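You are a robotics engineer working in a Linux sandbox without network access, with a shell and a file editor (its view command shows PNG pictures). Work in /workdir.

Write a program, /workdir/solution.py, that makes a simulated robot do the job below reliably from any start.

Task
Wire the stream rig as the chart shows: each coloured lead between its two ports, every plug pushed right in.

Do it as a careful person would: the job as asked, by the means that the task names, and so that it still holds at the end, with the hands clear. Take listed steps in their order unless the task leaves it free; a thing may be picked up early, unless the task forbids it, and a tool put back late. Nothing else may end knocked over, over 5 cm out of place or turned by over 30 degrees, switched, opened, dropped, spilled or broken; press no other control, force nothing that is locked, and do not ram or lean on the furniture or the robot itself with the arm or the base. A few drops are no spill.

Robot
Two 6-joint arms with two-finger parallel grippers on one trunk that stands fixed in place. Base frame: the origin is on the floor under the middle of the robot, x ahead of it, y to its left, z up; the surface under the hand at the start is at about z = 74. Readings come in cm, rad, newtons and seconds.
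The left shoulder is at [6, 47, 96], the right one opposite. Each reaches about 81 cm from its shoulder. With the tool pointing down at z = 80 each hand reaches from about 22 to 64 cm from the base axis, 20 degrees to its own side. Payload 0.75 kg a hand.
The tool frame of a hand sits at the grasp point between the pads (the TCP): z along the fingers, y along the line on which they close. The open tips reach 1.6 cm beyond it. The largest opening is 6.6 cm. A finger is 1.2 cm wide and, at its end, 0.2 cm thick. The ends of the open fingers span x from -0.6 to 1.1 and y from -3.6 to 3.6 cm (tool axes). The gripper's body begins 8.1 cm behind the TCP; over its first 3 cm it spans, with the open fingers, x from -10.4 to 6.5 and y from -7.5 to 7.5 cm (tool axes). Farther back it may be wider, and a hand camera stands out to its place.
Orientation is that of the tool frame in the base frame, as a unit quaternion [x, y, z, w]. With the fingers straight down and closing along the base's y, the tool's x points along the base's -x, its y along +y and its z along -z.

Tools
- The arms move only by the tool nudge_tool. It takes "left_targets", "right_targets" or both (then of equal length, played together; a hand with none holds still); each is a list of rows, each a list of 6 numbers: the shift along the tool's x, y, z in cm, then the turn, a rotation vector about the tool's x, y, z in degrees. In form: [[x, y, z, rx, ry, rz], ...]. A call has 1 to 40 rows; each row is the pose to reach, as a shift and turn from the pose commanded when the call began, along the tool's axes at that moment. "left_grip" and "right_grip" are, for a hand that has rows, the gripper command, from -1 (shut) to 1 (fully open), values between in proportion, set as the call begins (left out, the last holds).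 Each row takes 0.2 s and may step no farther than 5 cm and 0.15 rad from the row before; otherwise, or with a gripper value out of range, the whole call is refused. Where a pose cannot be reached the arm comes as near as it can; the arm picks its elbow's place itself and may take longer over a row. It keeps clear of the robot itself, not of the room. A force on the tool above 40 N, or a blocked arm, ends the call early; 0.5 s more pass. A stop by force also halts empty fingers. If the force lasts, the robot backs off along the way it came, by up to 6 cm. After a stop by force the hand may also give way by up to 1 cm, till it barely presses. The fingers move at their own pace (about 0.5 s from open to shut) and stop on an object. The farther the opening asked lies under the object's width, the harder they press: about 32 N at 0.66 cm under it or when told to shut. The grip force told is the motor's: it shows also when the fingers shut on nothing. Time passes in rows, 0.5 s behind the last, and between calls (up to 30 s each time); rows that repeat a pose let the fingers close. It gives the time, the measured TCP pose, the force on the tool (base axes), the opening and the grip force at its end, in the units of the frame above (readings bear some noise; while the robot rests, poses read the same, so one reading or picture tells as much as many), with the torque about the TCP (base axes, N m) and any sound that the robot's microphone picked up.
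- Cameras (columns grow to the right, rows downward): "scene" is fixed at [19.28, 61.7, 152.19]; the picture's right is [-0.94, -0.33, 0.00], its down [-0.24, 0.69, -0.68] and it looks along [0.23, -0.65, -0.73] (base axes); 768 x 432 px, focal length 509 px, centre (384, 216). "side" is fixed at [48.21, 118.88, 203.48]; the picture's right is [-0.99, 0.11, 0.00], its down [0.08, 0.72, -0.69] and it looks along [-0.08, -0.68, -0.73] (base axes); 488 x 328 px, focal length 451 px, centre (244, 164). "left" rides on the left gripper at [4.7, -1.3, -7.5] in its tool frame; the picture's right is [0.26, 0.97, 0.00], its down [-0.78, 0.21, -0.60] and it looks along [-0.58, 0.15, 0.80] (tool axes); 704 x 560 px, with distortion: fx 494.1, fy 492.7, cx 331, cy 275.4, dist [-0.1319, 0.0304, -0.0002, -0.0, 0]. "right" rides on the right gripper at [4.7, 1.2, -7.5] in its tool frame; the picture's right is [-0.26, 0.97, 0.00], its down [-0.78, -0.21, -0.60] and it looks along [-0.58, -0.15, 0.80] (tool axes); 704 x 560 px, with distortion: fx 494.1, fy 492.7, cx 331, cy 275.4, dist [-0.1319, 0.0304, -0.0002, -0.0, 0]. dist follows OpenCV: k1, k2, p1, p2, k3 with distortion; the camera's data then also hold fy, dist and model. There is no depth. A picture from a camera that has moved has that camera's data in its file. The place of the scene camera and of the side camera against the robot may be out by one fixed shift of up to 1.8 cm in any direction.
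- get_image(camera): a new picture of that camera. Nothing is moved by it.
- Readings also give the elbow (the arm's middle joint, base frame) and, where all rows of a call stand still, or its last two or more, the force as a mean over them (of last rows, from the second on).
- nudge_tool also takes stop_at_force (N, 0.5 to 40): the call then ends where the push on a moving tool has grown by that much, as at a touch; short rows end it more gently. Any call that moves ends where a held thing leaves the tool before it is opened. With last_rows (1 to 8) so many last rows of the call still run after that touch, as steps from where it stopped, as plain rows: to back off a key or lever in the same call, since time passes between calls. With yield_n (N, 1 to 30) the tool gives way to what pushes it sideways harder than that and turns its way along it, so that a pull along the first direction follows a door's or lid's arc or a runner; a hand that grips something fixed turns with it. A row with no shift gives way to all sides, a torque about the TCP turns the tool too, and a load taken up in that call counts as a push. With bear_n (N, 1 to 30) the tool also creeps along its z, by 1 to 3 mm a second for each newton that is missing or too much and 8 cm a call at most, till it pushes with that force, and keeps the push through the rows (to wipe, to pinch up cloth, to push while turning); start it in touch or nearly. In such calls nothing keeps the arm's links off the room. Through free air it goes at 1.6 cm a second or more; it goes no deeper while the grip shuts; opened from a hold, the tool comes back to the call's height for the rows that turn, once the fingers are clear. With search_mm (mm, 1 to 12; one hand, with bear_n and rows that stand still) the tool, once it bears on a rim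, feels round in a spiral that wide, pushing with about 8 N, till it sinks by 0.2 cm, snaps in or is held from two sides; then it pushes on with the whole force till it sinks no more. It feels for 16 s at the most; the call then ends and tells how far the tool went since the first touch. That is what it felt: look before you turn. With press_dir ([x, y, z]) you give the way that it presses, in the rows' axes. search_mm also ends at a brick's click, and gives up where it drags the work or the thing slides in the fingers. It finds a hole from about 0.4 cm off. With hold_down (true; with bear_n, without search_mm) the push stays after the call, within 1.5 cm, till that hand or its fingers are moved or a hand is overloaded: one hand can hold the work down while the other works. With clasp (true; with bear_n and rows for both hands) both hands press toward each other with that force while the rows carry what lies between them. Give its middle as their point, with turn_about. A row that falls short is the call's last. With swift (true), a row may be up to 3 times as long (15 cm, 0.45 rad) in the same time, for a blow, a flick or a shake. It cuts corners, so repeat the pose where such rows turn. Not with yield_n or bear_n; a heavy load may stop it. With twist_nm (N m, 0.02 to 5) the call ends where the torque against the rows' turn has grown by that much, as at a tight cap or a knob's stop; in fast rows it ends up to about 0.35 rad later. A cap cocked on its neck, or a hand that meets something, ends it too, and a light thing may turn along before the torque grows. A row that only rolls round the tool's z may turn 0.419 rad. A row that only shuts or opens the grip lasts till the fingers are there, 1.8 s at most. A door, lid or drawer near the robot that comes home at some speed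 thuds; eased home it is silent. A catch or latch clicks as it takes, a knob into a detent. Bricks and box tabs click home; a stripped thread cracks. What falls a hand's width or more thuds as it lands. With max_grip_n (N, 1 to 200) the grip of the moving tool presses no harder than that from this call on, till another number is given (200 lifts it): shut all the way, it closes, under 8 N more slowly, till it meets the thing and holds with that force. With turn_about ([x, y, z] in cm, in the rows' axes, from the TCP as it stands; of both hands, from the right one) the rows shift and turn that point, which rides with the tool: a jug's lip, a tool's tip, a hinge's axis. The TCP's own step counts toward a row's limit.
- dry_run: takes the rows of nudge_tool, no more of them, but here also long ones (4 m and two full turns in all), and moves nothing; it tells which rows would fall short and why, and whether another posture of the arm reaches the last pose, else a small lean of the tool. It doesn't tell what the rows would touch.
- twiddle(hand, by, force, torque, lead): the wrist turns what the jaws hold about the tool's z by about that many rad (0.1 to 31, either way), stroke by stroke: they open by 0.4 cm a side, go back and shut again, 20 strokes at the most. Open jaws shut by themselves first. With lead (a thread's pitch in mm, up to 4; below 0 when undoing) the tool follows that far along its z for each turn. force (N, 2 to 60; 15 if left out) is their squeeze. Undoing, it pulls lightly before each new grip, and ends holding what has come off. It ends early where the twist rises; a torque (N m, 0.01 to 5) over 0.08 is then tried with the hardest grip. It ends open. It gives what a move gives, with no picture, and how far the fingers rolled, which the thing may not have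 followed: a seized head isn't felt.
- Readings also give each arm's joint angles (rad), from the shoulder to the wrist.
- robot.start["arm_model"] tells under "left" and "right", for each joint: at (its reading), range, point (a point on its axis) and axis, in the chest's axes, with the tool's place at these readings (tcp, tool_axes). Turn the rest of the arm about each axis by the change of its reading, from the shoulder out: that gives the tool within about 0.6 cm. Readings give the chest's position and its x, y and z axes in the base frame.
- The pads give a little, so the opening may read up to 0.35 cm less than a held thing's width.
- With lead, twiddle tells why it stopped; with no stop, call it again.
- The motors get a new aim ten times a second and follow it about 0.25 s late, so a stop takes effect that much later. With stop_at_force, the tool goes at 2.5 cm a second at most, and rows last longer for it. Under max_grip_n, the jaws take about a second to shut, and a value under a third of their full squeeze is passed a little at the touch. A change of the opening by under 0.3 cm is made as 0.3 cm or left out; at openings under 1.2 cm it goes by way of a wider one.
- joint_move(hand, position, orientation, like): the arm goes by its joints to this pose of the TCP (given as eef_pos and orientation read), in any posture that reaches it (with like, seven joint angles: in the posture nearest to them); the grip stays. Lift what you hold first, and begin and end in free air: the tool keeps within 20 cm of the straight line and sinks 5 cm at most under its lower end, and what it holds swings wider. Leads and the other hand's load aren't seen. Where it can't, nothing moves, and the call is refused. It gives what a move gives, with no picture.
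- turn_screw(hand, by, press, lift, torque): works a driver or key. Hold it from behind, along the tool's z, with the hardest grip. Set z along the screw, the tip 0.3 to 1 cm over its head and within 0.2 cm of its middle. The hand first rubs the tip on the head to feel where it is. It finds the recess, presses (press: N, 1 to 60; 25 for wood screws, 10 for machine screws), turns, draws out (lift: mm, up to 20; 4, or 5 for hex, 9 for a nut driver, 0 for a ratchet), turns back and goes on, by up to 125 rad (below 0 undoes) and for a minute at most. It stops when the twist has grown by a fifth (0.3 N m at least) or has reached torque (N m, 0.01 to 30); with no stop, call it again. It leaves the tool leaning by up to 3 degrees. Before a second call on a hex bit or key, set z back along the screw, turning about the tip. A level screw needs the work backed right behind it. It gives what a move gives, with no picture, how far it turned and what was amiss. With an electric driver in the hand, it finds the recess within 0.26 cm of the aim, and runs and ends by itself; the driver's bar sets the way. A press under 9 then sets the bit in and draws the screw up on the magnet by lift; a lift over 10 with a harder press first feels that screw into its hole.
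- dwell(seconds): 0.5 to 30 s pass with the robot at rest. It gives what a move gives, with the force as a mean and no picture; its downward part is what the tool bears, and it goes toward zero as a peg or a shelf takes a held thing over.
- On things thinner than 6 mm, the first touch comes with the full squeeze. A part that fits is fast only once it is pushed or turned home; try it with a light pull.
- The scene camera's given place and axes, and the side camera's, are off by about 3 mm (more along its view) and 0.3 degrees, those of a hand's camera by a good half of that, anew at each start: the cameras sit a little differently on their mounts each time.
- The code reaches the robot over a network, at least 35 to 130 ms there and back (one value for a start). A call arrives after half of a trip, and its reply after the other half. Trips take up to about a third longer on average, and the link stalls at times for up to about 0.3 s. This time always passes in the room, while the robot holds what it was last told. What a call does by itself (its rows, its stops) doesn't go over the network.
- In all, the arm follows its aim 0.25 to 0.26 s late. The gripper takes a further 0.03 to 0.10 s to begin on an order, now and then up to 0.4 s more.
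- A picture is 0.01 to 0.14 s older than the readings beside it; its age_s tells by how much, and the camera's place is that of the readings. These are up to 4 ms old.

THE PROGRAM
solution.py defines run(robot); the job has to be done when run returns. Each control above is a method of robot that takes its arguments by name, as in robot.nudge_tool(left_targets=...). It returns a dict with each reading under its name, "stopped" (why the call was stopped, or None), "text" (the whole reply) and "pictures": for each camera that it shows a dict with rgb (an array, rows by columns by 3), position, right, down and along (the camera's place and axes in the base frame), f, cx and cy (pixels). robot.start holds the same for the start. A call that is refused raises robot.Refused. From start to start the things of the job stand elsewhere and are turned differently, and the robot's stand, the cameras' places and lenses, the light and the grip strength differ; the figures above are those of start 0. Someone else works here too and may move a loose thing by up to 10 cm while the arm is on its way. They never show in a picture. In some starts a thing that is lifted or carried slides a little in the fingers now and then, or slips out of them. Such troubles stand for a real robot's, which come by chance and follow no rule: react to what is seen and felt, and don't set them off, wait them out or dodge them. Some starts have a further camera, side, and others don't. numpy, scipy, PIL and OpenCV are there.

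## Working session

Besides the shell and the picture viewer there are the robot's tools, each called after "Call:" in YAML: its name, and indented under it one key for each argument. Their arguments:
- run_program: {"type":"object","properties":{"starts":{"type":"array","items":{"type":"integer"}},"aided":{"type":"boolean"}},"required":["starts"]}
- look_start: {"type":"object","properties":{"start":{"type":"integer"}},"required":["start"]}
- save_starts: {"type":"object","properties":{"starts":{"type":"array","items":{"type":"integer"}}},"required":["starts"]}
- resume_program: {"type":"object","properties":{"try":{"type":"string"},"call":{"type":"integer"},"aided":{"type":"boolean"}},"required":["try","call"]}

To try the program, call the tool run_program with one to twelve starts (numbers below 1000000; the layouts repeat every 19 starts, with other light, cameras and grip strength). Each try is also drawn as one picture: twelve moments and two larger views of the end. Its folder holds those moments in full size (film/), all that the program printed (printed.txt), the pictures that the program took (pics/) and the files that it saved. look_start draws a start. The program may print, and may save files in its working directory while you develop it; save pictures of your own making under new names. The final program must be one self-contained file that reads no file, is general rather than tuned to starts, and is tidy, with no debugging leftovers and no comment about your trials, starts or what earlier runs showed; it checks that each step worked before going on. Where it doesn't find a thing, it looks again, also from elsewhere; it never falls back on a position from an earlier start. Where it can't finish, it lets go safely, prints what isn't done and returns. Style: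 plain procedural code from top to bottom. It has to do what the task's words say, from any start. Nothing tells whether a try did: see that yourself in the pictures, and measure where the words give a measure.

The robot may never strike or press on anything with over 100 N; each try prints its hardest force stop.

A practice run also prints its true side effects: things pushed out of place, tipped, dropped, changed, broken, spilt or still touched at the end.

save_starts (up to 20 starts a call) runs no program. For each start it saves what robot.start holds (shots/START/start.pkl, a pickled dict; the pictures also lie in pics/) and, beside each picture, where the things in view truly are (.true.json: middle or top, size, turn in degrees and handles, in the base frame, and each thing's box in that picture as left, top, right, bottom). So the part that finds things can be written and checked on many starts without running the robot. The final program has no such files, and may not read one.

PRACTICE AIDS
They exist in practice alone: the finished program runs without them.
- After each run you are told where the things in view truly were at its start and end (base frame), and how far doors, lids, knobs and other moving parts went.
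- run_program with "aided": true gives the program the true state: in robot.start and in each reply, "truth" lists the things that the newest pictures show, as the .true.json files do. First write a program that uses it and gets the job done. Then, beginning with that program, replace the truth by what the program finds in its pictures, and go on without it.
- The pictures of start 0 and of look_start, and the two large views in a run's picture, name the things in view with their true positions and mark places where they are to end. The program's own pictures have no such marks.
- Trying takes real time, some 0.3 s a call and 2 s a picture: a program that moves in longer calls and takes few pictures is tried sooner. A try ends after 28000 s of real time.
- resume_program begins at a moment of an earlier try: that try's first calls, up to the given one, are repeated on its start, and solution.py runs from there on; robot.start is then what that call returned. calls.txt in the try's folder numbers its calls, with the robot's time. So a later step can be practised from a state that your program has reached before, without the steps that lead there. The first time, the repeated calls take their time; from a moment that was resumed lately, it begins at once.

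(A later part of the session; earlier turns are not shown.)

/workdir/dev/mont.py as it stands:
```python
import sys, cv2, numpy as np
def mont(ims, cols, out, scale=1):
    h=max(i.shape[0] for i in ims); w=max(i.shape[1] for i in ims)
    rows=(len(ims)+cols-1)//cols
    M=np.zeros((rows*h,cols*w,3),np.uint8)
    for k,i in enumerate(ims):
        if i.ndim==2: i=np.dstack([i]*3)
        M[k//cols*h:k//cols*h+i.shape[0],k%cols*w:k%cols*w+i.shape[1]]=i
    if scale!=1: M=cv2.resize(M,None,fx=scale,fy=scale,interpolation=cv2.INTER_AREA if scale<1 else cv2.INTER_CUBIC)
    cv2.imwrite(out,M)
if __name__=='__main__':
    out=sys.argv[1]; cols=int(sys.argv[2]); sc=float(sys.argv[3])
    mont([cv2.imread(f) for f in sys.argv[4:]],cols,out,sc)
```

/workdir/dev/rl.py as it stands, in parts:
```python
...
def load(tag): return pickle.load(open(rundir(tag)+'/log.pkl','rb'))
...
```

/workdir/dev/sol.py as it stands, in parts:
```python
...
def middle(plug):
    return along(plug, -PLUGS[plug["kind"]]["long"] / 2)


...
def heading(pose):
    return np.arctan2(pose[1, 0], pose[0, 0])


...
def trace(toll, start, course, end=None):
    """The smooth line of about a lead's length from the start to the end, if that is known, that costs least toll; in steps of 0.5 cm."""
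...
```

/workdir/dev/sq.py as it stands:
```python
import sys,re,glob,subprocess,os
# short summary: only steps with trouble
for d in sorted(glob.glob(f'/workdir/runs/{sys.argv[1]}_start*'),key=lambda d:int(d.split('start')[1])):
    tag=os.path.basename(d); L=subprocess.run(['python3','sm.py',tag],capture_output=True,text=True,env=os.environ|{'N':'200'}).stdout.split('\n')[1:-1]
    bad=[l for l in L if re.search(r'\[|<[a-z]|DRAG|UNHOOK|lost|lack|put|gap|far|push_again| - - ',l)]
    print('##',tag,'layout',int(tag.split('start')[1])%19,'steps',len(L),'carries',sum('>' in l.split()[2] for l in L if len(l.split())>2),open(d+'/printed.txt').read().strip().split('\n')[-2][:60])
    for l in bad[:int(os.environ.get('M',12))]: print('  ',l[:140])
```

```bash
cd /workdir/dev; M=12 python3 sq.py 029 2>&1 | cut -c1-260 | head -170
```

```text
## 029_start25 layout 6 steps 23 carries 7 Every plug was seen to be home in its port.
   35s black -19,9>34 #0 B<R,P<Y l [:pinch]
   54s black -19,9>34 #1 B<R,P<Y l
   556s Pr(-3.9,-4.2,14;0.98) #14 r25 - - - +
   640s Pl(-5.0,0.4,25;0.99) #15 l20 - - - +
   848s Yl(-9.6,7.5,17;0.67) #19 R<Y ov 100 0.0,0.0 0.0 l15 [100:grip]
   868s Yl(-9.4,8.2,24;0.99) #20 R<Y l15 put-10.0,10.0,11
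## 029_start26 layout 7 steps 81 carries 16 Not done: CONSOLE LAN, CONSOLE VIDEO, CAPTURE VIDEO, CAPTURE
   75s yellow -20,-3>0 #1 r lack[yellow] g0 g0
   146s green -22,-30>-14 #2 lostYr r lack[yellow] g0 g0
   216s Or(-12.1,-24.3,-6;0.97) #3 lostYl r10 + lack[yellow] g0 g0
   292s Ol(-10.4,-21.5,52;0.62) #4 lostYr r10 + lack[yellow] g0 g0
   374s black -26,12>-34 #5 lostYr r lack[yellow] g0 g0
   444s Gr(-11.2,-17.3,0;0.97) #6 K<O,lostYl r10 + lack[yellow] g0 g0
   522s Gl(-10.2,-12.3,55;0.62) #7 K<O,O<G,lostYl r15 + lack[yellow] g0 g0
   603s Yl(-15.7,0.1,0;0.62) #8 K<O,lostYr l20 - [99:sits badly in the fingers] putNone
   794s Yl(-9.0,9.9,-0;0.62) #12 K<O [118:gone] lack[yellow] g0 g0
   829s Yr(-16.0,9.4,-1;0.62) #13 K<O,lostYl l40 - - - - - - - - [145:did not go into MINI PC LAN] putNone
   1018s Yl(-9.0,4.0,-1;0.62) #14 K<O [148:gone] lack[yellow] g0 g0
   1069s Yr(-15.3,3.6,-2;0.62) #15 K<O,lostYl l40 - - - - - - - - [175:did not go into MINI PC LAN] putNone
## 029_start27 layout 8 steps 30 carries 11 Every plug was seen to be home in its port.
   389s black -29,4>26 #9 G<R,O<R,P<K l
   424s purple -19,6>-34 #10 B<K,G<R,O<R r [49:pinch]
   443s purple -19,6>-34 #11 B<K,G<R,O<R r [51:pinch]
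   462s Pl(-2.7,9.6,2;0.98) #12 B<K,G<R,O<R l40 put-6.0,9.6,1
   492s yellow -26,-3>15 #13 B<K,G<R,O<R l [56:pinch]
   518s Kl(-11.7,25.7,-21;0.76) #14 B<K,G<R,O<R l10 [59:stop 1 (left ]
   534s purple -20,3>-34 #15 B<K,G<R,O<R r [61:pinch]
   851s Kl(-3.6,21.6,-0;0.91) #23 B<K,Y<R DRAG l
   874s Kl(-11.3,19.6,-52;0.71) #24 K<B,B<K,Y<R DRAG l far4
   899s Kl(-16.6,24.4,-72;0.83) #25 B<K,Y<R ov 99 0.0,0.0 0.0 l10 + far4
   944s Rl(-9.5,12.0,-8;0.99) #26 Y<R l15 + far4
   979s Rr(-9.9,6.0,-31;0.98) #27 B<R,Y<R l30 - - + gap4=0.28 gap4=0.24
## 029_start28 layout 9 steps 30 carries 8 Every plug was seen to be home in its port.
   35s red -22,15>18 #0 K<P l [:pinch]
   293s black -19,4>-4 #7 G<O,O<Y,Y<O r
   435s black -26,-5>22 #11 G<O,O<Y,P<K,Y<O l [53:pinch]
   461s black -26,-5>22 #12 G<O,O<Y,P<K,Y<O l
   572s Rr(-9.3,6.2,3;0.99) #15 G<O,O<Y,Y<O r15 [68:stop 6 (right] putNone
   803s Yl(-10.2,7.1,2;0.66) #21 R<Y l20 [97:grip]
   819s Yr(-9.5,5.6,7;0.73) #22 R<Y r15 [100:grip]
   833s Yr(-9.3,5.2,15;0.98) #23 R<Y r15 [103:grip]
   851s Yl(-10.3,7.4,-1;0.73) #24 R<Y l40 put-10.0,10.0,0
   928s Yr(-6.0,17.6,72;0.86) #26 R<Y,Y<B DRAG l [115:pinch]
   958s Yr(-5.8,17.4,70;0.84) #27 R<Y,Y<B ov 118 0.8,0.3 3.1 r35 [118:grip]
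   981s Yr(-5.6,17.5,65;0.91) #28 R<Y,Y<B l15 put-10.0,9.0,32
## 029_start29 layout 10 steps 85 carries 27 Not done: CAPTURE VIDEO, MINI PC USB 1 (last trouble: the re
   184s black -29,7>-34 #4 P<K r
   608s Rr(-6.5,9.4,-34;0.89) #14 R<Y ov 73 -0.4,1.0 3.1 l20 [73:grip]
   629s Rr(-7.1,7.8,-42;0.98) #15 R<Y ov 76 0.1,-0.3 0.0 l20 put-10.0,1.2,-20
   658s UNHOOK Rr(-11.1,0.8,-63;0.99) #16 R<Y,Y<R l20 put-6.6,7.0,-10
   682s Rr(-6.3,6.8,-37;0.99) #17 R<Y l25 put-10.0,1.2,-18
   707s UNHOOK Rr(-10.9,0.8,-58;0.99) #18 R<Y,Y<R l20 put-6.8,6.7,-10
   730s Rr(-6.4,6.7,-35;0.98) #19 R<Y l20 put-10.0,1.2,-17
   754s UNHOOK Rr(-10.6,1.0,-55;0.99) #20 R<Y,Y<R l20 put-6.6,6.8,-10
   778s Rr(-6.4,7.0,-33;0.99) #21 R<Y l45 - - - - +
   971s black -27,-32>4 #24 r
   1012s UNHOOK Kl(-14.3,5.3,-59;0.69) #25 K<R,K<Y,Y<K ov 121 0.0,0.0 3.1 r-10 put-8.2,-30.1,-81
   1039s black -15,-12>4 #26 K<Y,G<K,O<K,P<K,R<K r [123:pinch]
## 029_start30 layout 11 steps 25 carries 10 Every plug was seen to be home in its port.
   71s orange -29,-14>-33 #1 B<R,Y<O r [13:pinch]
   249s black -22,8>-4 #6 B<R r
   357s Br(-2.9,30.6,-4;0.99) #9 P<K l10 [42:sits badly in the fingers] putNone
   429s black -26,-4>27 #11 P<K l
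## 029_start34 layout 15 steps 34 carries 10 Every plug was seen to be home in its port.
   49s black -19,14>36 #0 l [:pinch]
   71s black -19,14>36 #1 l [18:pinch]
   93s black -19,14>36 #2
   93s Kr(-6.1,8.7,-31;0.95) #2 l15 put-6.0,8.7,-15
   150s black -20,11>36 #4 l
   591s Bl(-6.1,23.4,31;0.97) #15 B<K,O<Y ov 69 0.0,0.0 0.0 l15 [69:grip]
   612s Bl(-6.0,23.5,30;0.97) #16 B<K,O<Y ov 72 0.0,0.0 0.0 l15 put-8.5,26.5,15
   683s Rl(-9.5,7.8,-15;0.99) #18 O<Y l15 - + gap2=0.27
   930s Yl(-11.1,8.4,-15;0.62) #24 R<Y l20 [108:grip]
   948s Yr(-10.7,6.5,-8;0.78) #25 R<Y r15 [111:grip]
   965s Yl(-10.9,8.3,-14;0.62) #26 R<Y l15 [114:grip]
   984s Yr(-10.4,6.2,-8;0.82) #27 R<Y r15 [117:grip]
## 029_start36 layout 17 steps 16 carries 4 Not done: CONSOLE LAN, ROUTER LAN 1 (last trouble: None).
   36s blue -19,28>39 #0 l <thud,_thud> lack[blue] g0 g0
   100s black -26,10>34 #1 l lack[blue] g0 g0
   168s yellow -21,-19>14 #2 l lack[blue] g0 g0
   237s green -28,-41>-14 #3 r lack[blue] g0 g0
   293s Ol(-6.6,-21.1,23;0.96) #4 r15 + lack[blue] g0 g0
   359s Or(-4.1,-26.7,-17;0.87) #5 r15 + lack[blue] g0 g0
   424s Gr(-13.1,-14.4,-0;0.62) #6 r15 + lack[blue] g0 g0
   491s Gl(-10.8,-13.4,63;0.96) #7 O<G r15 + lack[blue] g0 g0
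   562s Pr(-4.5,0.1,3;0.62) #8 r45 + lack[blue] g0 g0
   627s Pl(-6.0,3.2,38;0.62) #9 r30 - + lack[blue] g0 g0
   706s Yr(-9.3,13.3,13;0.62) #10 l20 - + lack[blue] g0 g0
   789s Yl(-9.6,17.6,51;0.62) #11 l15 + lack[blue] g0 g0
## 029_start38 layout 0 steps 34 carries 18 Every plug was seen to be home in its port.
   36s UNHOOK Pl(-9.8,0.8,-37;0.98) #0 K<P,P<K,P<R,R<K,R<P l15 put-9.5,7.9,30
   63s UNHOOK Kr(-12.3,10.4,34;0.90) #1 K<P,P<K,P<R,R<K ov 15 0.0,0.0 0.0 l15 put-9.9,2.8,1
   632s black -26,-11>30 #16 K<P,Y<R l
   704s Rr(-8.8,6.0,-42;0.98) #18 K<P,Y<R l25 - - +
   1073s black -26,-11>28 #27 G<P l
   1113s Pl(-10.8,-10.1,13;0.98) #28 K<B,B<K,G<P r25 - - +
## 029_start40 layout 2 steps 33 carries 13 Every plug was seen to be home in its port.
   34s UNHOOK Pr(-9.8,-5.8,-0;0.98) #0 P<Y,Y<P r15 put-10.9,-9.7,-30
   56s black -20,13>34 #1 P<Y l
   356s Pl(-9.2,-0.6,36;0.99) #9 B<K r15 <thud> [40:stop 1 (right] putNone
   431s Yl(-10.5,4.7,-25;0.99) #11 B<K l35 [50:stop 1 (left ] putNone
   595s black -26,35>24 #15 B<K,Y<R l
   632s black -26,24>2 #16 B<K,Y<R l
   671s Ol(-10.3,-33.8,-19;0.98) #17 B<K,B<R,B<Y,R<K,Y<K,Y<R r0 - - [78:did not go into INTERFACE PHONES] putNone
   724s black -27,1>34 #18 B<K,B<R,B<Y,G<O,R<K,R<Y,Y<K l
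   827s blue -27,3>32 #21 G<O,Y<R l [92:pinch]
   853s blue -27,5>32 #22 B<Y,G<O,Y<R l [94:pinch]
   870s Br(-9.8,0.4,-11;0.98) #23 B<Y,G<O,Y<R r15 put-11.0,0.4,-5
   1111s Br(-8.6,33.2,16;0.98) #29 l20 + gap5=0.23
## 029_start43 layout 5 steps 57 carries 9 Every plug was seen to be home in its port.
   34s UNHOOK Kr(-3.0,8.3,22;0.82) #0 K<P,P<K [12:gone]
   43s UNHOOK Kr(-3.0,8.3,22;0.58) #1 K<P,P<K [15:gone] lack[black] g0 g0
   77s Ol(-15.8,-18.0,17;0.62) #2 K<P,P<K,lostKr r10 + lack[black] g0 g0
   140s Or(-4.4,-27.2,-20;0.98) #3 K<P,P<K,lostKr r15 + lack[black] g0 g0
   209s Gl(-15.6,-28.8,-3;0.87) #4 K<P,G<O,P<K,lostKr ov 52 -0.7,-0.6 5.3 r0 + lack[black] g0 g0
   277s Gr(-16.7,-31.1,-85;0.62) #5 K<P,P<K,lostKr r15 + lack[black] g0 g0
   343s yellow -22,-9>-34 #6 K<P,P<K,lostKr r lack[black] g0 g0
   410s Pr(-5.1,-2.9,-8;0.62) #7 K<P,P<K,Y<O,lostKr r35 - +
   461s Pl(-2.7,2.6,19;0.98) #8 K<P,P<K,Y<O r40 - - +
   530s black -9,-4>-4 #9 K<P,P<K,Y<O
   530s Kr(-7.0,8.6,56;0.86) #9 K<P,P<K,Y<O l15 put-6.0,8.6,28
   617s Br(-2.5,31.0,10;0.98) #12 K<R,Y<O l45 - - gap4=0.16
## 029_start50 layout 12 steps 30 carries 7 Every plug was seen to be home in its port.
   35s UNHOOK Kl(-4.9,12.6,-23;0.95) #0 K<R,R<K l15 put-4.6,23.0,19
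   225s black -21,17>27 #5 l
   262s Rr(-9.3,0.2,-1;0.99) #6 l35 - - +
   630s UNHOOK Yr(-7.2,0.9,-33;0.97) #15 R<Y,Y<R ov 76 0.0,0.7 3.1 l15 [76:grip]
   651s Yr(-7.2,0.3,-36;0.98) #16 R<Y,Y<R ov 79 0.0,-0.7 0.0 l15 [79:grip]
   673s Yr(-5.3,1.5,-27;0.98) #17 R<Y,Y<R DRAG l
   796s Bl(-10.5,30.9,58;0.89) #20 B<K,R<B ov 98 -0.3,-0.3 3.1 l15 [98:grip]
   812s Bl(-10.2,30.8,58;0.85) #21 B<K,R<B ov 101 -0.6,-0.2 3.1 l10 [101:grip]
   828s Bl(-10.4,30.9,60;0.91) #22 B<K,R<B DRAG l <pop> far1 g0 far2 g0
   868s black -25,28>4 #23 K<R,B<K,R<B l
   939s black -26,4>28 #25 K<R,R<K,Y<K l
   1052s Kr(-9.5,28.3,6;0.95) #28 B<K l10 + gap3=0.16
```

```bash
cd /workdir/dev; python3 ins.py 029_start36 30 80 | cut -c1-220; ls ../runs/029_start36 ../runs/029_start36/film; cat ins.py rl.py tb.py
```

```text
 32.1 r travel/swing/go [-15.02 -8.01 36.32] [15. -0. 52.] F [-2. -7. -2.] w 6.6
 pic 9 r find_bearings/view_from/look marks 0 False [0. 0. 0.]
 36.5 r travel/swing/go [-12.75 -19.58 42.64] [-79. 10. -36.] F [8. 4. 3.] w 6.6
 pic 10 l survey/look marks 54 True [-0.01 -0.04 -0. ]
 pic 11 r survey/look marks 57 True [0.02 -0.18 -0.02]
 plan #0 | un
 moves 15.4 Bl>39 Kl>34 Yl>13 Gl>-13 Or Ol Gr Gl Pr Pl Yr Yl Rr Rl Kl>28 Kr Kl Bl>25 Br Bl
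== 36s carry blue -19,28>39
 pinch left [-18.61 27.95 1.61] [-25.98 38.74 2.61]
 42.1 l travel/swing/go [-17.8 23.72 27.94] [15. -11. -7.] F [6. -3. 1.] w 2.38
 45.2 l travel/swing/go [-18.54 27.87 9.36] [-61. -0. -15.] F [1. -0. 2.] w 2.38
 46.2 l travel/swing/go [-18.58 27.9 4.83] [-62. -0. -15.] F [2. -0. 2.] w 2.38
 47.2 l take_cable/settle/go [-18.63 28.03 2.5 ] [-61. 0. -15.] F [0. -2. 3.] w 2.38
 50.2 l carry/take_cable [-18.77 28.14 1.68] [-62. 0. -15.] F [-0. 1. 5.] w 2.36 stopped in row 11 (left hand): the force on the tool changed by as much as was a
 51.2 l carry/take_cable/grip [-18.73 28.14 1.68] [-62. 0. -15.] F [2. -1. 2.] w 0.31
 52.7 l take_cable/swing/go [-16.85 28.95 8.49] [-61. 0. -15.] F [-0. 0. -4.] w 0.31
 54.6 l take_cable/swing/go [-13.35 31.31 16.52] [-61. 9. -9.] F [1. -1. -4.] w 0.3
 56.3 l take_cable/swing/go [-13.68 34.12 26.14] [-59. 20. -3.] F [5. -3. -0.] w 0.3
 57.8 l take_cable/swing/go [-13.52 38.75 26.42] [-86. 23. -13.] F [5. -3. 0.] w 0.3
 59.2 l take_cable/swing/go [-7.92 38.66 21.81] [-86. 22. -14.] F [-4. 0. -0.] w 0.3
 60.7 l take_cable/swing/go [-13.42 38.57 18.23] [-86. 12. -14.] F [6. -2. -2.] w 0.31
 62.5 l take_cable/swing/go [-20.9 38.93 10.49] [-86. -0. -15.] F [1. 0. 3.] w 0.31
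 64.1 l take_cable/swing/go [-26.17 38.82 2.65] [-86. -0. -15.] F [2. -0. 2.] w 0.31
 65.2 l take_cable/let_go/grip [-26.29 38.87 2.52] [-87. 0. -15.] F [2. -0. 2.] w 1.81
 66.4 l take_cable/let_go/go [-26.58 38.65 5.57] [-86. 0. -15.] F [4. -2. -5.] w 1.81
 67.4 l park/travel/go [-26.55 38.59 9.74] [-87. 0. -15.] F [0. 1. -5.] w 1.81
 70.9 l travel/swing/go [-21.8 29.31 27.67] [5. -8. -1.] F [1. 0. -3.] w 6.58 heard: thud, thud
 73.7 l travel/swing/go [-13.29 19.42 41.72] [78. -8. -36.] F [-7. 2. -4.] w 6.58
 pic 12 l survey/look marks 50 True [-0.03 -0.04 0. ]
 pic 13 r survey/look marks 55 True [0.03 -0.04 -0.03]
 78.7 l travel/swing/go [-4.32 34.7 11.84] [0. -1. 15.] F [0. -1. 2.] w 6.58
 pic 14 l search/inspect/look marks 24 True [-0.04 -0.01 -0.08]
 gap near blue 0 None at [0. 35.2 4.05] ypr [0. 0. 0.] match 0.00 seen 0.91
../runs/029_start36:
calls.txt
film
film.png
log.pkl
pics
printed.txt
solution.py
tables.pkl
trace.txt

../runs/029_start36/film:
00_0s.png
01_71s.png
02_132s.png
03_276s.png
04_529s.png
05_810s.png
06_997s.png
07_1362s.png
08_1862s.png
09_2417s.png
10_2681s.png
11_3057s.png
import sys,re,glob
f=sorted(glob.glob('/workdir/runs/*'+sys.argv[1]))[-1]+'/trace.txt'; a,b=float(sys.argv[2]),float(sys.argv[3]); t=0
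pat=sys.argv[4] if len(sys.argv)>4 else '.'
for l in open(f):
    m=re.match(r'\s+([\d.]+) ',l) or re.match(r'== (\d+)s',l)
    if m: t=float(m.group(1))
    if a<=t<=b and not l.startswith('   loose') and re.search(pat,l): print(re.sub(r' +',' ',l.rstrip()).replace('connect/','').replace('[ ','[')[:190])
import sys,pickle,glob; sys.path.insert(0,'/workdir/dev')
from sol import *
from mont import mont
np.set_printoptions(precision=2,suppress=True,linewidth=200)
def rundir(tag): return sorted(glob.glob('/workdir/runs/*'+tag))[-1]
def load(tag): return pickle.load(open(rundir(tag)+'/log.pkl','rb'))
def view_of(e):
    pic=dict(e['pic'],rgb=cv2.imdecode(e['png'],1)); v=develop(pic,e['hand'],e['width']); v['camera']=e['camera']; return v
def bgr(v): return np.uint8(255*np.clip(v['rgb'][...,::-1]/255,0,1)**.7).copy()
def draw(v,kind,pose,im,col=(0,255,255)):
    pts,n=outline(PARTS[kind],inverse(pose)@v['camera'])
    for p in project(v['camera'],apply(pose,pts)): cv2.circle(im,tuple(np.int32(np.clip(p,-999,1999)*16)),14,col,-1,cv2.LINE_AA,4)
    return im
def ypr(p): return np.degrees(Rotation.from_matrix(p[:3,:3]).as_euler('ZYX'))
if __name__=='__main__':
    L=load(sys.argv[1]); cols=int(sys.argv[2]); sc=float(sys.argv[3]); crop=sys.argv[4]; ims=[]
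    for k in sys.argv[5:]:
        e=L[int(k)]; v=view_of(e); im=bgr(v)
        for kind,pose,m in e['fits']: draw(v,kind,pose,im)
        if crop!='-':
            a,b,c,d=map(int,crop.split(',')); im=im[b:d,a:c].copy()
        cv2.putText(im,k+' '+e['tag'].replace('/look/study','').split('/')[-1],(3,int(16/sc)),0,.5/sc,(0,255,255),max(1,int(1/sc+.4))); ims.append(im)
    mont(ims,cols,'/workdir/view/a.png',sc)
from t_tab import *
# usage: tb.py TAG:k ...   top-down mosaics of survey k
ims=[]; cache={}
for a in sys.argv[1:]:
    tag,ks=a.split(':')
    L=load(tag); T=pickle.load(open(rundir(tag)+'/tables.pkl','rb'))
    for k in ks.split(','):
        t=T[int(k)]; views=[view_of(L[i]) for i in t['pics']]; im,px=picture(views,float(os.environ.get('RES',.115)))
        if os.environ.get('LINES'):
            for c,line in t['lines'].items(): cv2.polylines(im,[np.int32([px(p) for p in line])],False,(255,255,255),1)
        cv2.putText(im,tag[4:]+' #'+k,(3,im.shape[0]-6),0,.6,(0,255,255),2); ims.append(im)
mont(ims,2 if len(ims)>1 else 1,'/workdir/view/a.png',1)
```

```bash
cd /workdir/dev; python3 rl.py 029_start36 2 0.7 - 10 12; cp ../view/a.png ../view/b.png; python3 - <<'E'
import cv2,numpy as np
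a=[cv2.imread('/workdir/runs/029_start36/film/'+f) for f in ('00_0s.png','01_71s.png')]
print(a[0].shape)
cv2.imwrite('/workdir/view/a.png',np.hstack(a))
E
```

```text
(400, 640, 3)
```

View /workdir/view/b.png

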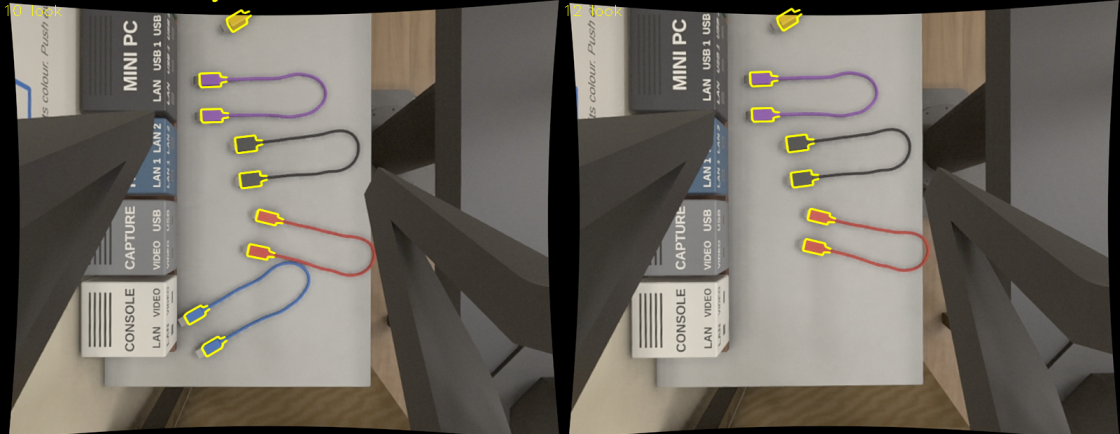

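View /workdir/view/a.png

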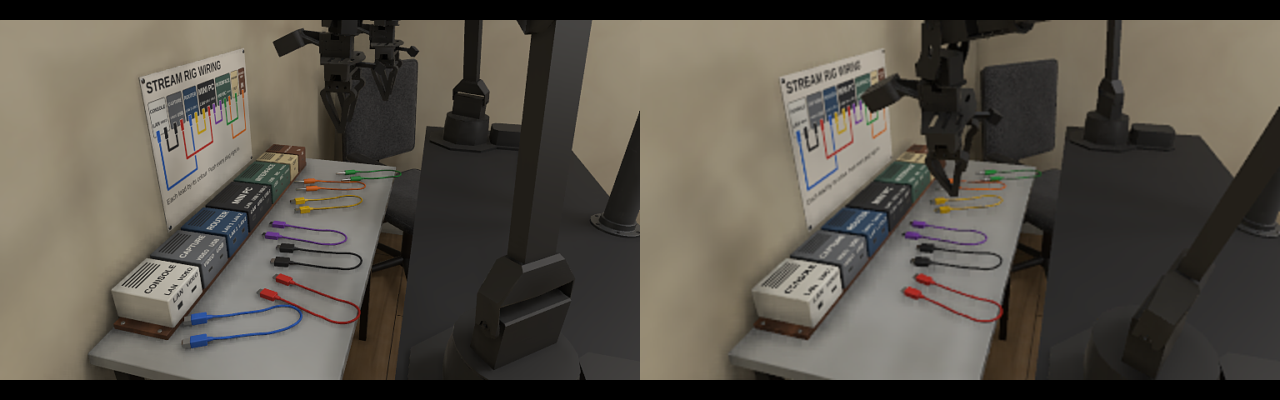

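```bash
cd /workdir/dev; cat > t_land.py <<'E'
import re,glob,sys,pickle,numpy as np
sys.path.insert(0,'.')
from sol import *
rows=[]
for d in sorted(glob.glob('/workdir/runs/0'+sys.argv[1]+'_*')):
    try: T=pickle.load(open(d+'/tables.pkl','rb'))
    except Exception as e: continue
    cur=None;k=-1
    for l in open(d+'/trace.txt'):
        m=re.match(r'== (\d+)s carry (\w+) (\S+),(\S+)>',l)
        if m: cur=dict(t=int(m[1]),c=m[2],k=k,ok=False,src=(m[3],m[4])); continue
        if l.startswith('== '): cur=None
        if cur and l.startswith('   pinch'):
            n=[float(x) for x in re.findall(r'-?\d+\.?\d*',l)]; cur['goal']=n[4]; cur['ok']=True; cur['hand']=l.split()[1][0]
        if cur and 'AMISS' in l: cur['ok']=False
        m=re.match(r'\s+plan #(\d+)',l)
        if m:
            k=int(m[1])
            if cur and cur['ok'] and k<len(T):
                ps=[p for p in T[k]['plugs'] if p['colour']==cur['c']]
                if len(ps)==2:
                    a,b=[middle(p) for p in ps]
                    rows.append((d[-11:],cur['t'],cur['c'],cur['hand'],cur['src'],cur['goal'],a[0],b[0],a[1]-cur['goal'],b[1]-cur['goal'],np.degrees(heading(ps[0]['pose'])),np.degrees(heading(ps[1]['pose'])),any('lost' in p for p in ps),k))
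                else: print('missing',d[-11:],cur)
            cur=None
for r in rows:
    if r[12] or max(abs(r[8]),abs(r[9]))>6 or r[8]-r[9]<3.2 or min(r[6],r[7])<-13 or len(sys.argv)>2: print(*r[:5],'goal %.0f x %.1f %.1f dy %.1f %.1f yaw %.0f %.0f'%r[5:12],*r[12:])
for c in sorted(set(r[2] for r in rows)):
    A=np.array([r[6:12] for r in rows if r[2]==c and not r[12]]); print(c,len(A),np.median(A,0).round(1),A.std(0).round(1))
E
python3 t_land.py '2[89]'
```

```text
missing 029_start36 {'t': 36, 'c': 'blue', 'k': 0, 'ok': True, 'src': ('-19', '28'), 'goal': 38.74, 'hand': 'l'}
029_start25 309 orange r ('-21', '-15') goal -25 x -10.0 -11.6 dy -1.3 -6.2 yaw -16 -10 False 9
029_start25 815 yellow l ('-27', '35') goal 6 x -9.6 -10.2 dy 1.2 -0.9 yaw 17 -6 False 19
029_start26 75 yellow r ('-20', '-3') goal 0 x -15.7 -48.8 dy 0.0 -0.1 yaw 1 -179 True 2
029_start27 389 black l ('-29', '4') goal 25 x -11.7 -11.6 dy 0.3 -2.0 yaw -20 -12 False 10
029_start28 691 yellow r ('-26', '-19') goal 6 x -10.2 -9.8 dy 1.0 -0.6 yaw 2 5 False 19
029_start29 971 black r ('-27', '-32') goal 4 x -14.3 -8.9 dy 1.2 -0.4 yaw -59 -5 False 25
029_start29 1370 black l ('-12', '17') goal 28 x -22.0 -40.5 dy 7.6 -20.0 yaw 40 -120 True 42
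029_start29 1662 red l ('-26', '12') goal 11 x -13.9 -16.5 dy 7.7 -1.5 yaw 12 76 False 53
029_start30 91 orange r ('-29', '-14') goal -33 x -13.9 -14.9 dy 2.9 -0.0 yaw 34 -2 False 3
029_start30 602 yellow r ('-26', '-18') goal 6 x -10.4 -9.3 dy 6.1 -4.2 yaw 8 -14 False 16
029_start34 434 yellow r ('-28', '-9') goal -19 x -11.1 -11.3 dy 1.3 -8.0 yaw 7 -15 False 12
029_start34 790 yellow r ('-27', '-22') goal 7 x -11.1 -10.7 dy 1.2 -0.7 yaw -15 -8 False 21
029_start34 823 green r ('-25', '-39') goal -27 x -11.9 -11.0 dy -0.0 -2.4 yaw -24 -2 False 22
029_start36 237 green r ('-28', '-41') goal -14 x -12.8 -13.2 dy 1.1 -0.7 yaw -15 -0 False 4
029_start38 127 red l ('-20', '5') goal 18 x -10.9 -9.4 dy 6.2 -1.7 yaw 8 3 False 4
029_start38 205 purple l ('-26', '-5') goal 11 x -10.2 -10.0 dy 3.8 -6.0 yaw -1 -12 False 6
029_start38 361 purple r ('-27', '-3') goal -14 x -10.8 -9.6 dy 6.1 -4.5 yaw 9 -7 False 10
029_start38 632 black l ('-26', '-11') goal 30 x -13.1 -9.5 dy -31.5 -37.0 yaw 19 19 False 17
029_start38 961 purple r ('-26', '-6') goal -16 x -10.8 -10.0 dy 6.3 -4.4 yaw 13 2 False 25
029_start40 96 yellow r ('-20', '-6') goal 6 x -10.5 -10.6 dy -1.2 -4.1 yaw -24 -8 False 3
029_start40 164 green r ('-27', '-34') goal -13 x -10.7 -10.7 dy -2.3 -5.1 yaw -19 -6 False 5
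029_start43 1028 yellow r ('-26', '-34') goal 6 x -9.5 -9.5 dy 1.9 -0.1 yaw -17 7 False 23
029_start50 939 black l ('-26', '4') goal 28 x -11.6 -9.5 dy 6.6 0.1 yaw 11 6 False 26
black 22 [-10.8  -9.8   3.8  -2.    4.3   1.5] [ 1.   0.8  7.5  7.4 16.1  9.5]
blue 9 [-9.4 -8.7  4.1 -2.6  1.7 -0.1] [0.5 0.3 1.  1.6 3.6 5.5]
green 9 [-10.8 -11.    1.5  -3.3  -2.4   0.3] [0.8 1.  1.7 1.4 9.6 4.3]
orange 7 [-10.2 -11.2  -0.5  -4.9 -15.   -4.9] [ 1.3  1.3  1.4  1.9 17.   4.9]
purple 14 [-10.  -10.    4.6  -4.5   3.4  -3.3] [0.6 0.4 1.6 1.1 5.5 5.3]
red 18 [-9.7 -9.5  3.4 -2.7 -0.  -1.9] [ 1.3  1.7  1.9  1.1  8.7 18.5]
yellow 20 [-10.1 -10.    2.9  -3.6   2.6  -2.1] [ 0.6  0.6  2.1  2.1 11.3  9.4]
```

```bash
cd /workdir/dev; python3 ins.py 029_start26 72 112 | cut -c1-200; RES=.14 LINES=1 python3 tb.py 029_start26:1,2
```

```text
 75.0 l travel/swing/go [-13.12 19.54 41.52] [78. -8. -35.] F [-6. 4. -5.] w 6.6
 pic 12 l survey/look marks 45 True [-0.05 -0.1 0.03]
 pic 13 r survey/look marks 49 True [-0.1 0.17 -0.01]
 plan #1 | un
 moves 11.3 Yl>0 Gl>-13 Ol Or Gr Gl Kl>-27 Yl Yr Pl>-4 Rl>10 Pr Pl Rr Rl Bl Br Kl>4 Kl>27 Kr Kl
== 75s carry yellow -20,-3>0
 pinch right [-20.17 -3.14 1.6 ] [-26. 0.05 2.6 ]
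 80.4 r travel/swing/go [-18.71 -11.41 28.04] [-9. 17. -7.] F [1. 1. 4.] w 2.4
 83.6 r travel/swing/go [-19.9 -2.91 9.46] [69. -0. 0.] F [-2. -4. 0.] w 2.4
 84.7 r travel/swing/go [-20.19 -3.12 4.56] [69. -0. 0.] F [1. 2. 3.] w 2.4
 85.6 r take_cable/settle/go [-20.11 -3.29 2.59] [69. -0. -0.] F [1. 1. 2.] w 2.4
 88.5 r carry/take_cable [-20.08 -3.34 1.75] [69. -0. 0.] F [0. 2. 0.] w 2.4 stopped in row 11 (right hand): the force on the tool changed by as much as was
 89.5 r carry/take_cable/grip [-20.2 -3.51 1.74] [69. 0. -1.] F [-1. -2. 1.] w 0.29
 90.9 r take_cable/swing/go [-18.22 -3.95 8.03] [69. 0. -1.] F [-1. 1. -5.] w 0.29
 92.5 r take_cable/swing/go [-13.55 -5.68 16.57] [69. -11. 4.] F [1. 0. -4.] w 0.26
 94.1 r take_cable/swing/go [-13.7 -6.99 25.63] [67. -21. 9.] F [7. 9. -0.] w 0.26
 95.5 r take_cable/swing/go [-13.9 -0.05 25.43] [89. -23. 0.] F [-6. -9. -4.] w 0.26
 96.8 r take_cable/swing/go [-8.19 0. 21.62] [88. -23. 0.] F [-8. -9. -3.] w 0.26
 98.2 r take_cable/swing/go [-14.29 -0.07 17.12] [89. -12. 0.] F [8. 11. 0.] w 0.26
 100.0 r take_cable/swing/go [-20.84 0.25 10.99] [89. -0. 0.] F [-1. -0. 1.] w 0.26
 101.6 r take_cable/swing/go [-25.87 0.16 2.71] [89. 0. 0.] F [1. 1. 3.] w 0.26
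 102.6 r take_cable/let_go/grip [-25.9 0.08 2.6 ] [89. 0. 0.] F [0. 1. 2.] w 1.78
 103.8 r take_cable/let_go/go [-26.41 0.03 5.34] [89. 0. -0.] F [4. 8. -3.] w 1.78
 104.8 r park/travel/go [-26.47 0.05 9.39] [88. 0. -0.] F [0. -0. -4.] w 1.78
 108.0 r travel/swing/go [-21.82 -9.97 28.06] [1. 18. -5.] F [7. 6. 1.] w 6.58
 110.7 r travel/swing/go [-13.16 -19.52 42.17] [-78. 9. -36.] F [0. 0. -4.] w 6.58
 pic 14 l survey/look marks 47 True [-0.07 -0.09 0.01]
 pic 15 r survey/look marks 50 True [-0.08 0.1 0. ]
```

View /workdir/view/a.png

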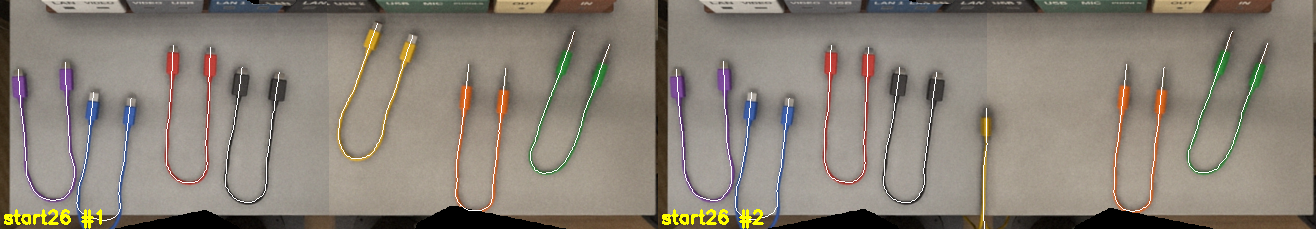

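```bash
cd /workdir/dev; python3 rl.py 029_start26 2 0.8 - 14 15
```

```text
(no output)
```

View /workdir/view/a.png

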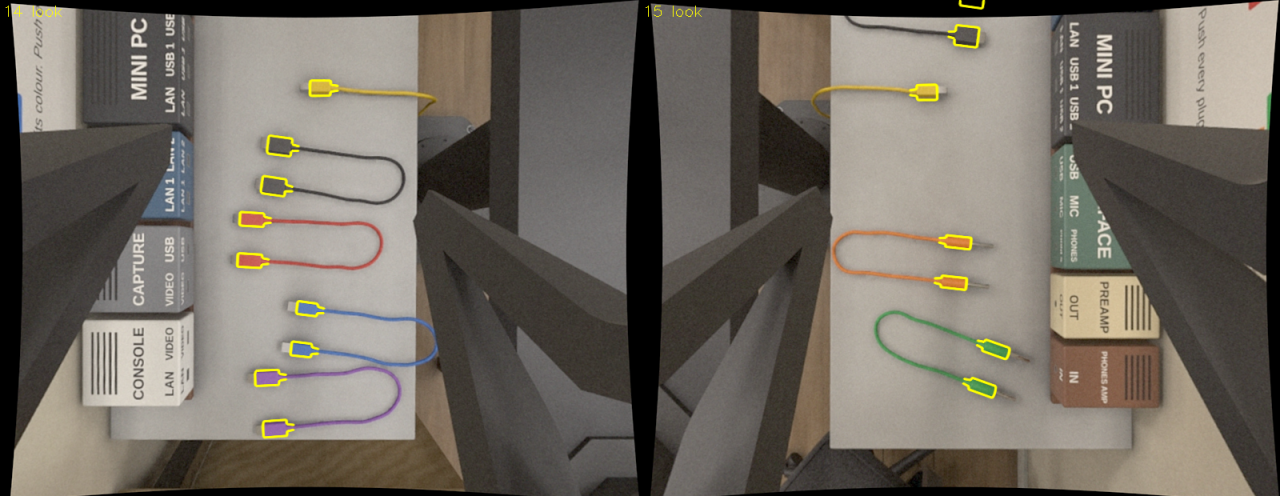

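```bash
cd /workdir; for s in 25 27 28 30 34 40; do echo "# $s"; grep -B3 "not pinched" runs/029_start$s/trace.txt | grep -v "^--" | sed 's/  */ /g; s/stopped in row/row/; s/: the force.*//' | cut -c1-130 | grep -v "let_go\|AMISS"; done
```

```text
# 25
 43.9 l take_cable/settle/go [-18.77 8.67 2.61] [87. -0. 15.] F [ 4. -5. -4.] w 2.41 
 46.8 l carry/take_cable [-18.61 8.5 2.37] [86. -1. 14.] F [ 0. -1. 2.] w 2.41 
 47.8 l carry/take_cable/grip [-18.63 8.49 2.35] [87. -1. 14.] F [0. 0. 2.] w 0.0 
# 27
 433.0 r take_cable/settle/go [-19.38 5.39 2.15] [-84. -0. -25.] F [ 4. 6. -5.] w 2.38 
 435.9 r carry/take_cable [-19.22 5.69 2.32] [-84. 0. -25.] F [-0. -0. 2.] w 2.38 
 436.9 r carry/take_cable/grip [-19.25 5.62 2.22] [-83. 0. -25.] F [-2. -4. 2.] w 0.0 
 452.5 r take_cable/settle/go [-18.72 4.75 2.23] [-69. 0. -25.] F [ 2. 4. -4.] w 2.44 
 455.3 r carry/take_cable [-18.44 5.15 2.36] [-69. 1. -26.] F [-3. -5. 3.] w 2.44 
 456.3 r carry/take_cable/grip [-18.48 5.17 2.33] [-69. 1. -26.] F [-4. -5. 3.] w 0.0 
 505.1 l take_cable/settle/go [-25.68 -0.89 3.85] [-118. -0. 42.] F [-1. 3. 2.] w 2.44 
 506.3 l carry/take_cable [-25.68 -0.9 3.84] [-118. -0. 42.] F [-1. 2. 2.] w 2.44 
 507.4 l carry/take_cable/grip [-25.63 -0.96 3.82] [-117. 0. 42.] F [-1. 1. 2.] w 0.0 
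 542.7 r take_cable/settle/go [-19.8 2.26 2.15] [-60. -1. -25.] F [ 4. 6. -5.] w 2.38 
 545.6 r carry/take_cable [-19.38 2.39 2. ] [-60. 0. -25.] F [-3. -5. 3.] w 2.38 
 546.6 r carry/take_cable/grip [-19.38 2.43 2.01] [-60. 1. -25.] F [-2. -4. 2.] w 0.0 
# 28
 46.3 l take_cable/settle/go [-21.88 15.17 2.51] [-73. -0. 0.] F [-0. 0. -4.] w 2.38 
 49.1 l carry/take_cable [-21.57 14.59 2.61] [-73. 0. 2.] F [-0. -0. 2.] w 2.38 
 50.0 l carry/take_cable/grip [-21.54 14.51 2.55] [-73. 0. 2.] F [ 2. -2. 2.] w 0.0 
 447.0 l take_cable/settle/go [-25.43 -2.44 2.55] [-121. -1. 42.] F [-3. 8. 4.] w 2.36 
 449.8 l carry/take_cable [-25.25 -2.75 1.85] [-121. -0. 42.] F [-5. 12. 9.] w 2.31 
 451.0 l carry/take_cable/grip [-25.21 -2.84 1.89] [-121. -0. 43.] F [-1. 0. -1.] w 0.82 row 1 (left hand)
 943.1 l take_cable/settle/go [-7.69 12.01 2.58] [-113. 0. -0.] F [ 1. -2. 4.] w 2.4 
 945.9 l handle/tug/take_cable [-7.73 12.05 1.62] [-113. 0. 0.] F [1. 0. 8.] w 2.4 
 946.9 l tug/take_cable/grip [-8.02 12.02 1.6 ] [-113. 0. 0.] F [-0. 0. 13.] w 0.07 
# 30
 80.6 r take_cable/settle/go [-26.81 -11.37 2.51] [ 21. -0. -15.] F [-0. -0. -6.] w 2.45 
 83.3 r carry/take_cable [-26.46 -10.91 2.33] [ 21. 1. -14.] F [-2. -3. 3.] w 2.45 
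 84.3 r carry/take_cable/grip [-26.41 -10.88 2.2 ] [ 21. 1. -14.] F [-1. -1. 2.] w 0.0 
# 34
 55.5 l take_cable/settle/go [-19.36 13.88 2.59] [40. -0. 15.] F [ 0. -1. 2.] w 2.46 
 58.8 l carry/take_cable [-19.35 13.91 1.81] [40. -0. 15.] F [-1. 1. 0.] w 2.46 row 11 (left hand)
 64.5 l carry/take_cable/grip [-19.33 13.89 1.81] [40. -0. 15.] F [-1. 2. -0.] w 0.58 
 78.5 l take_cable/settle/go [-19.51 13.44 2.66] [42. -0. 15.] F [0. 0. 3.] w 2.46 
 81.6 l carry/take_cable [-19.53 13.48 1.8 ] [42. -0. 15.] F [1. 2. 1.] w 2.43 row 11 (left hand)
 87.3 l carry/take_cable/grip [-19.61 13.6 1.84] [42. 1. 15.] F [-1. 1. 0.] w 0.61 
# 40
 839.1 l take_cable/settle/go [-26.9 3.95 2.54] [-121. 0. 42.] F [-2. 3. 2.] w 2.4 
 841.9 l carry/take_cable [-26.63 3.72 1.89] [-121. 0. 42.] F [-4. 7. 9.] w 2.34 
 842.9 l carry/take_cable/grip [-26.34 3.69 1.9 ] [-120. 1. 43.] F [-3. 3. 8.] w 0.0 
 860.9 l take_cable/settle/go [-26.59 5.6 2.3 ] [ 83. 1. -25.] F [ 1. -2. -4.] w 2.4 
 863.6 l carry/take_cable [-26.19 5.35 2.23] [ 83. 0. -25.] F [-3. 4. 3.] w 2.4 
 864.6 l carry/take_cable/grip [-26.14 5.22 2.27] [ 83. -0. -26.] F [-0. 2. 2.] w 0.0 
```

```bash
cd /workdir; python3 - <<'E'
import re,glob,collections,numpy as np
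W=collections.defaultdict(list)
for d in sorted(glob.glob('runs/02[789]_*')):
    c=None;prev=None
    for l in open(d+'/trace.txt'):
        m=re.match(r'== \d+s carry (\w+)',l)
        if m: c=m[1]
        elif l.startswith('== '): c=None
        m=re.match(r'\s+([\d.]+) ([lr]) (\S+) \[(.*?)\] \[(.*?)\] F \[(.*?)\] w (\S+)(.*)',l)
        if m:
            if c and m[3]=='carry/take_cable/grip':
                W[c].append((float(m[7]),round(float(m[1])-float(prev[1]),1),float(m[4].split()[2]),'stop' in prev[8],float(prev[6].split()[2])))
            prev=m
for c,v in W.items():
    print(c,' '.join('%.2f%s'%(w,'!%.0fs'%t if t>2 else '') for w,t,z,s,f in sorted(v)))
A=np.array([x for v in W.values() for x in v],float)
ok=(A[:,0]>.15)
print(len(A),'stopped',A[:,3].mean(),'z ok',np.percentile(A[ok,2],[0,10,50,90,100]),'z bad',np.sort(A[~ok,2]))
E
grep -n "64.5\|58.8" runs/029_start34/calls.txt | head; sed -n 30,40p runs/029_start34/calls.txt | cut -c1-200
```

```text
yellow 0.00 0.00 0.00 0.00 0.23 0.24 0.25 0.26 0.26 0.26 0.26 0.28 0.28 0.29 0.29 0.29 0.29 0.29 0.29 0.29 0.29 0.30 0.30 0.30 0.30 0.30 0.31 0.31 0.31 0.31 0.31 0.32 0.32 0.32 0.33 0.34
blue 0.00 0.00 0.00 0.00 0.00 0.26 0.26 0.28 0.28 0.28 0.29 0.29 0.29 0.29 0.31 0.31 0.31 0.31 0.31 0.31 0.32 0.32
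orange 0.00 0.28 0.30 0.30 0.31 0.31 0.32 0.32 0.32 0.34 0.34 0.35
black 0.00 0.00 0.00 0.00 0.00 0.00 0.00 0.00 0.02 0.07 0.25 0.25 0.26 0.27 0.28 0.28 0.29 0.29 0.29 0.29 0.29 0.30 0.30 0.31 0.31 0.31 0.31 0.31 0.31 0.31 0.31 0.32 0.32 0.32 0.32 0.32 0.32 0.32 0.34 0.34 0.35 0.35 0.35 0.35 0.37 0.58!6s 0.61!6s 0.82
red 0.00 0.00 0.00 0.00 0.02 0.04 0.24 0.26 0.26 0.26 0.27 0.27 0.27 0.28 0.28 0.29 0.29 0.29 0.29 0.29 0.29 0.30 0.30 0.30 0.30 0.31 0.31 0.31 0.32 0.34 0.39
green 0.27 0.28 0.29 0.29 0.29 0.30 0.30 0.31 0.31 0.32 0.33 0.33 0.34 0.35
purple 0.00 0.00 0.00 0.08 0.24 0.26 0.27 0.27 0.28 0.28 0.29 0.29 0.29 0.29 0.31 0.32 0.32 0.32 0.32 0.35 0.35 0.38 0.45!6s
186 stopped 0.8225806451612904 z ok [1.25  1.525 1.69  1.945 2.24 ] z bad [1.57 1.6  1.6  1.62 1.73 1.82 1.82 1.82 1.85 1.85 1.87 1.88 1.89 1.9
 1.96 1.98 2.01 2.03 2.05 2.1  2.13 2.19 2.2  2.22 2.27 2.33 2.35 2.54
 2.55 3.82]
37:37 58.8 s nudge_tool
38:38 64.5 s nudge_tool
364:364 559.3 s nudge_tool
558:558 824.1 s get_image
30 46.5 s nudge_tool
31 46.6 s get_image
32 49.0 s nudge_tool
33 49.1 s get_image
34 53.4 s nudge_tool
35 54.5 s nudge_tool
36 55.5 s nudge_tool
37 58.8 s nudge_tool
38 64.5 s nudge_tool
39 65.5 s nudge_tool
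40 66.8 s nudge_tool
```

```bash
cd /workdir/dev; A=0 N=45 python3 sm.py 029_start29 | cut -c1-170; RES=.14 LINES=1 python3 tb.py 029_start29:13,14,16,22,24,25,26,27
```

```text
#### 029_start29
36s yellow -19,-12>-2 #0 P<K r
66s green -21,-44>-14 #1 P<K r
105s Or(-8.0,-26.9,-5;0.98) #2 P<K r10 +
143s Ol(-8.0,-23.1,39;0.97) #3 P<K r10 +
184s black -29,7>-34 #4 P<K r
219s Gr(-10.3,-16.0,4;0.98) #5 r15 +
256s Gl(-10.9,-12.2,58;0.97) #6 O<G r10 +
299s purple -19,12>-14 #7 r
338s Yl(-9.9,3.7,10;0.99) #8 G<P l20 +
377s Yr(-9.3,-4.7,-48;0.99) #9 G<P l30 - +
435s purple -26,-13>-4 #10 G<P r
465s Pr(-9.7,-7.2,2;0.99) #11 r15 +
505s Pl(-9.1,0.3,40;0.98) #12 r15 - +
560s Rl(-12.4,21.3,-23;0.99) #13 l10 - +
608s Rr(-6.5,9.4,-34;0.89) #14 R<Y ov 73 -0.4,1.0 3.1 l20 [73:grip]
629s Rr(-7.1,7.8,-42;0.98) #15 R<Y ov 76 0.1,-0.3 0.0 l20 put-10.0,1.2,-20
658s UNHOOK Rr(-11.1,0.8,-63;0.99) #16 R<Y,Y<R l20 put-6.6,7.0,-10
682s Rr(-6.3,6.8,-37;0.99) #17 R<Y l25 put-10.0,1.2,-18
707s UNHOOK Rr(-10.9,0.8,-58;0.99) #18 R<Y,Y<R l20 put-6.8,6.7,-10
730s Rr(-6.4,6.7,-35;0.98) #19 R<Y l20 put-10.0,1.2,-17
754s UNHOOK Rr(-10.6,1.0,-55;0.99) #20 R<Y,Y<R l20 put-6.6,6.8,-10
778s Rr(-6.4,7.0,-33;0.99) #21 R<Y l45 - - - - +
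882s Bl(-11.4,33.8,-26;0.98) #22 l10 +
917s Br(-9.7,24.8,-48;0.98) #23 l10 - +
971s black -27,-32>4 #24 r
1012s UNHOOK Kl(-14.3,5.3,-59;0.69) #25 K<R,K<Y,Y<K ov 121 0.0,0.0 3.1 r-10 put-8.2,-30.1,-81
1039s black -15,-12>4 #26 K<Y,G<K,O<K,P<K,R<K r [123:pinch]
1056s black -17,-11>4 #27 K<Y,G<K,O<K,P<K,R<K r [125:pinch]
1072s black -18,-10>4 #28 K<Y,G<K,O<K,P<K,R<K
1072s Kr(-12.2,-26.3,-69;0.99) #28 K<Y,G<K,O<K,P<K,R<K r15 put-8.2,-28.3,-34
1092s black -16,-12>4 #29 K<Y,G<K,O<K,P<K,R<K r [130:pinch]
1115s black -17,-11>4 #30 K<Y,G<K,O<K,P<K,R<K r [132:pinch]
1138s black -17,-11>4 #31 K<Y,G<K,O<K,P<K,R<K
1138s Kr(-10.9,-27.6,-65;0.99) #31 K<Y,G<K,O<K,P<K,R<K r15 put-6.9,-28.6,-32
1158s black -15,-12>4 #32 K<Y,G<K,O<K,P<K,R<K r [137:pinch]
1174s black -17,-11>4 #33 K<Y,G<K,O<K,P<K,R<K r [139:pinch]
1190s black -17,-11>4 #34 K<Y,G<K,O<K,P<K,R<K
1190s Kr(-10.4,-26.7,-64;0.99) #34 K<Y,G<K,O<K,P<K,R<K r15 put-6.4,-28.7,-32
1213s black -15,-12>4 #35 K<Y,G<K,O<K,P<K,R<K r [144:pinch]
1229s black -16,-12>4 #36 K<Y,G<K,O<K,P<K,R<K r [146:pinch]
1245s black -16,-11>4 #37 K<Y,G<K,O<K,P<K,R<K
1245s Kr(-9.3,-27.2,-63;0.98) #37 K<Y,G<K,O<K,P<K,R<K r15 put-6.0,-29.2,-31
1265s Kr(-7.2,-28.7,-57;0.97) #38 K<Y,G<K,O<K,P<K,R<K r0 put-13.0,1.2,-28
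1289s Kl(-8.0,0.9,-61;0.82) #39 R<K,Y<K [155:gone]
1302s Kl(-8.0,1.0,-62;0.54) #40 K<R,R<K,Y<K ov 158 0.0,-0.6 0.0 l25 - - [162:did not go into CONSOLE VIDEO] putNone far7 g0
```

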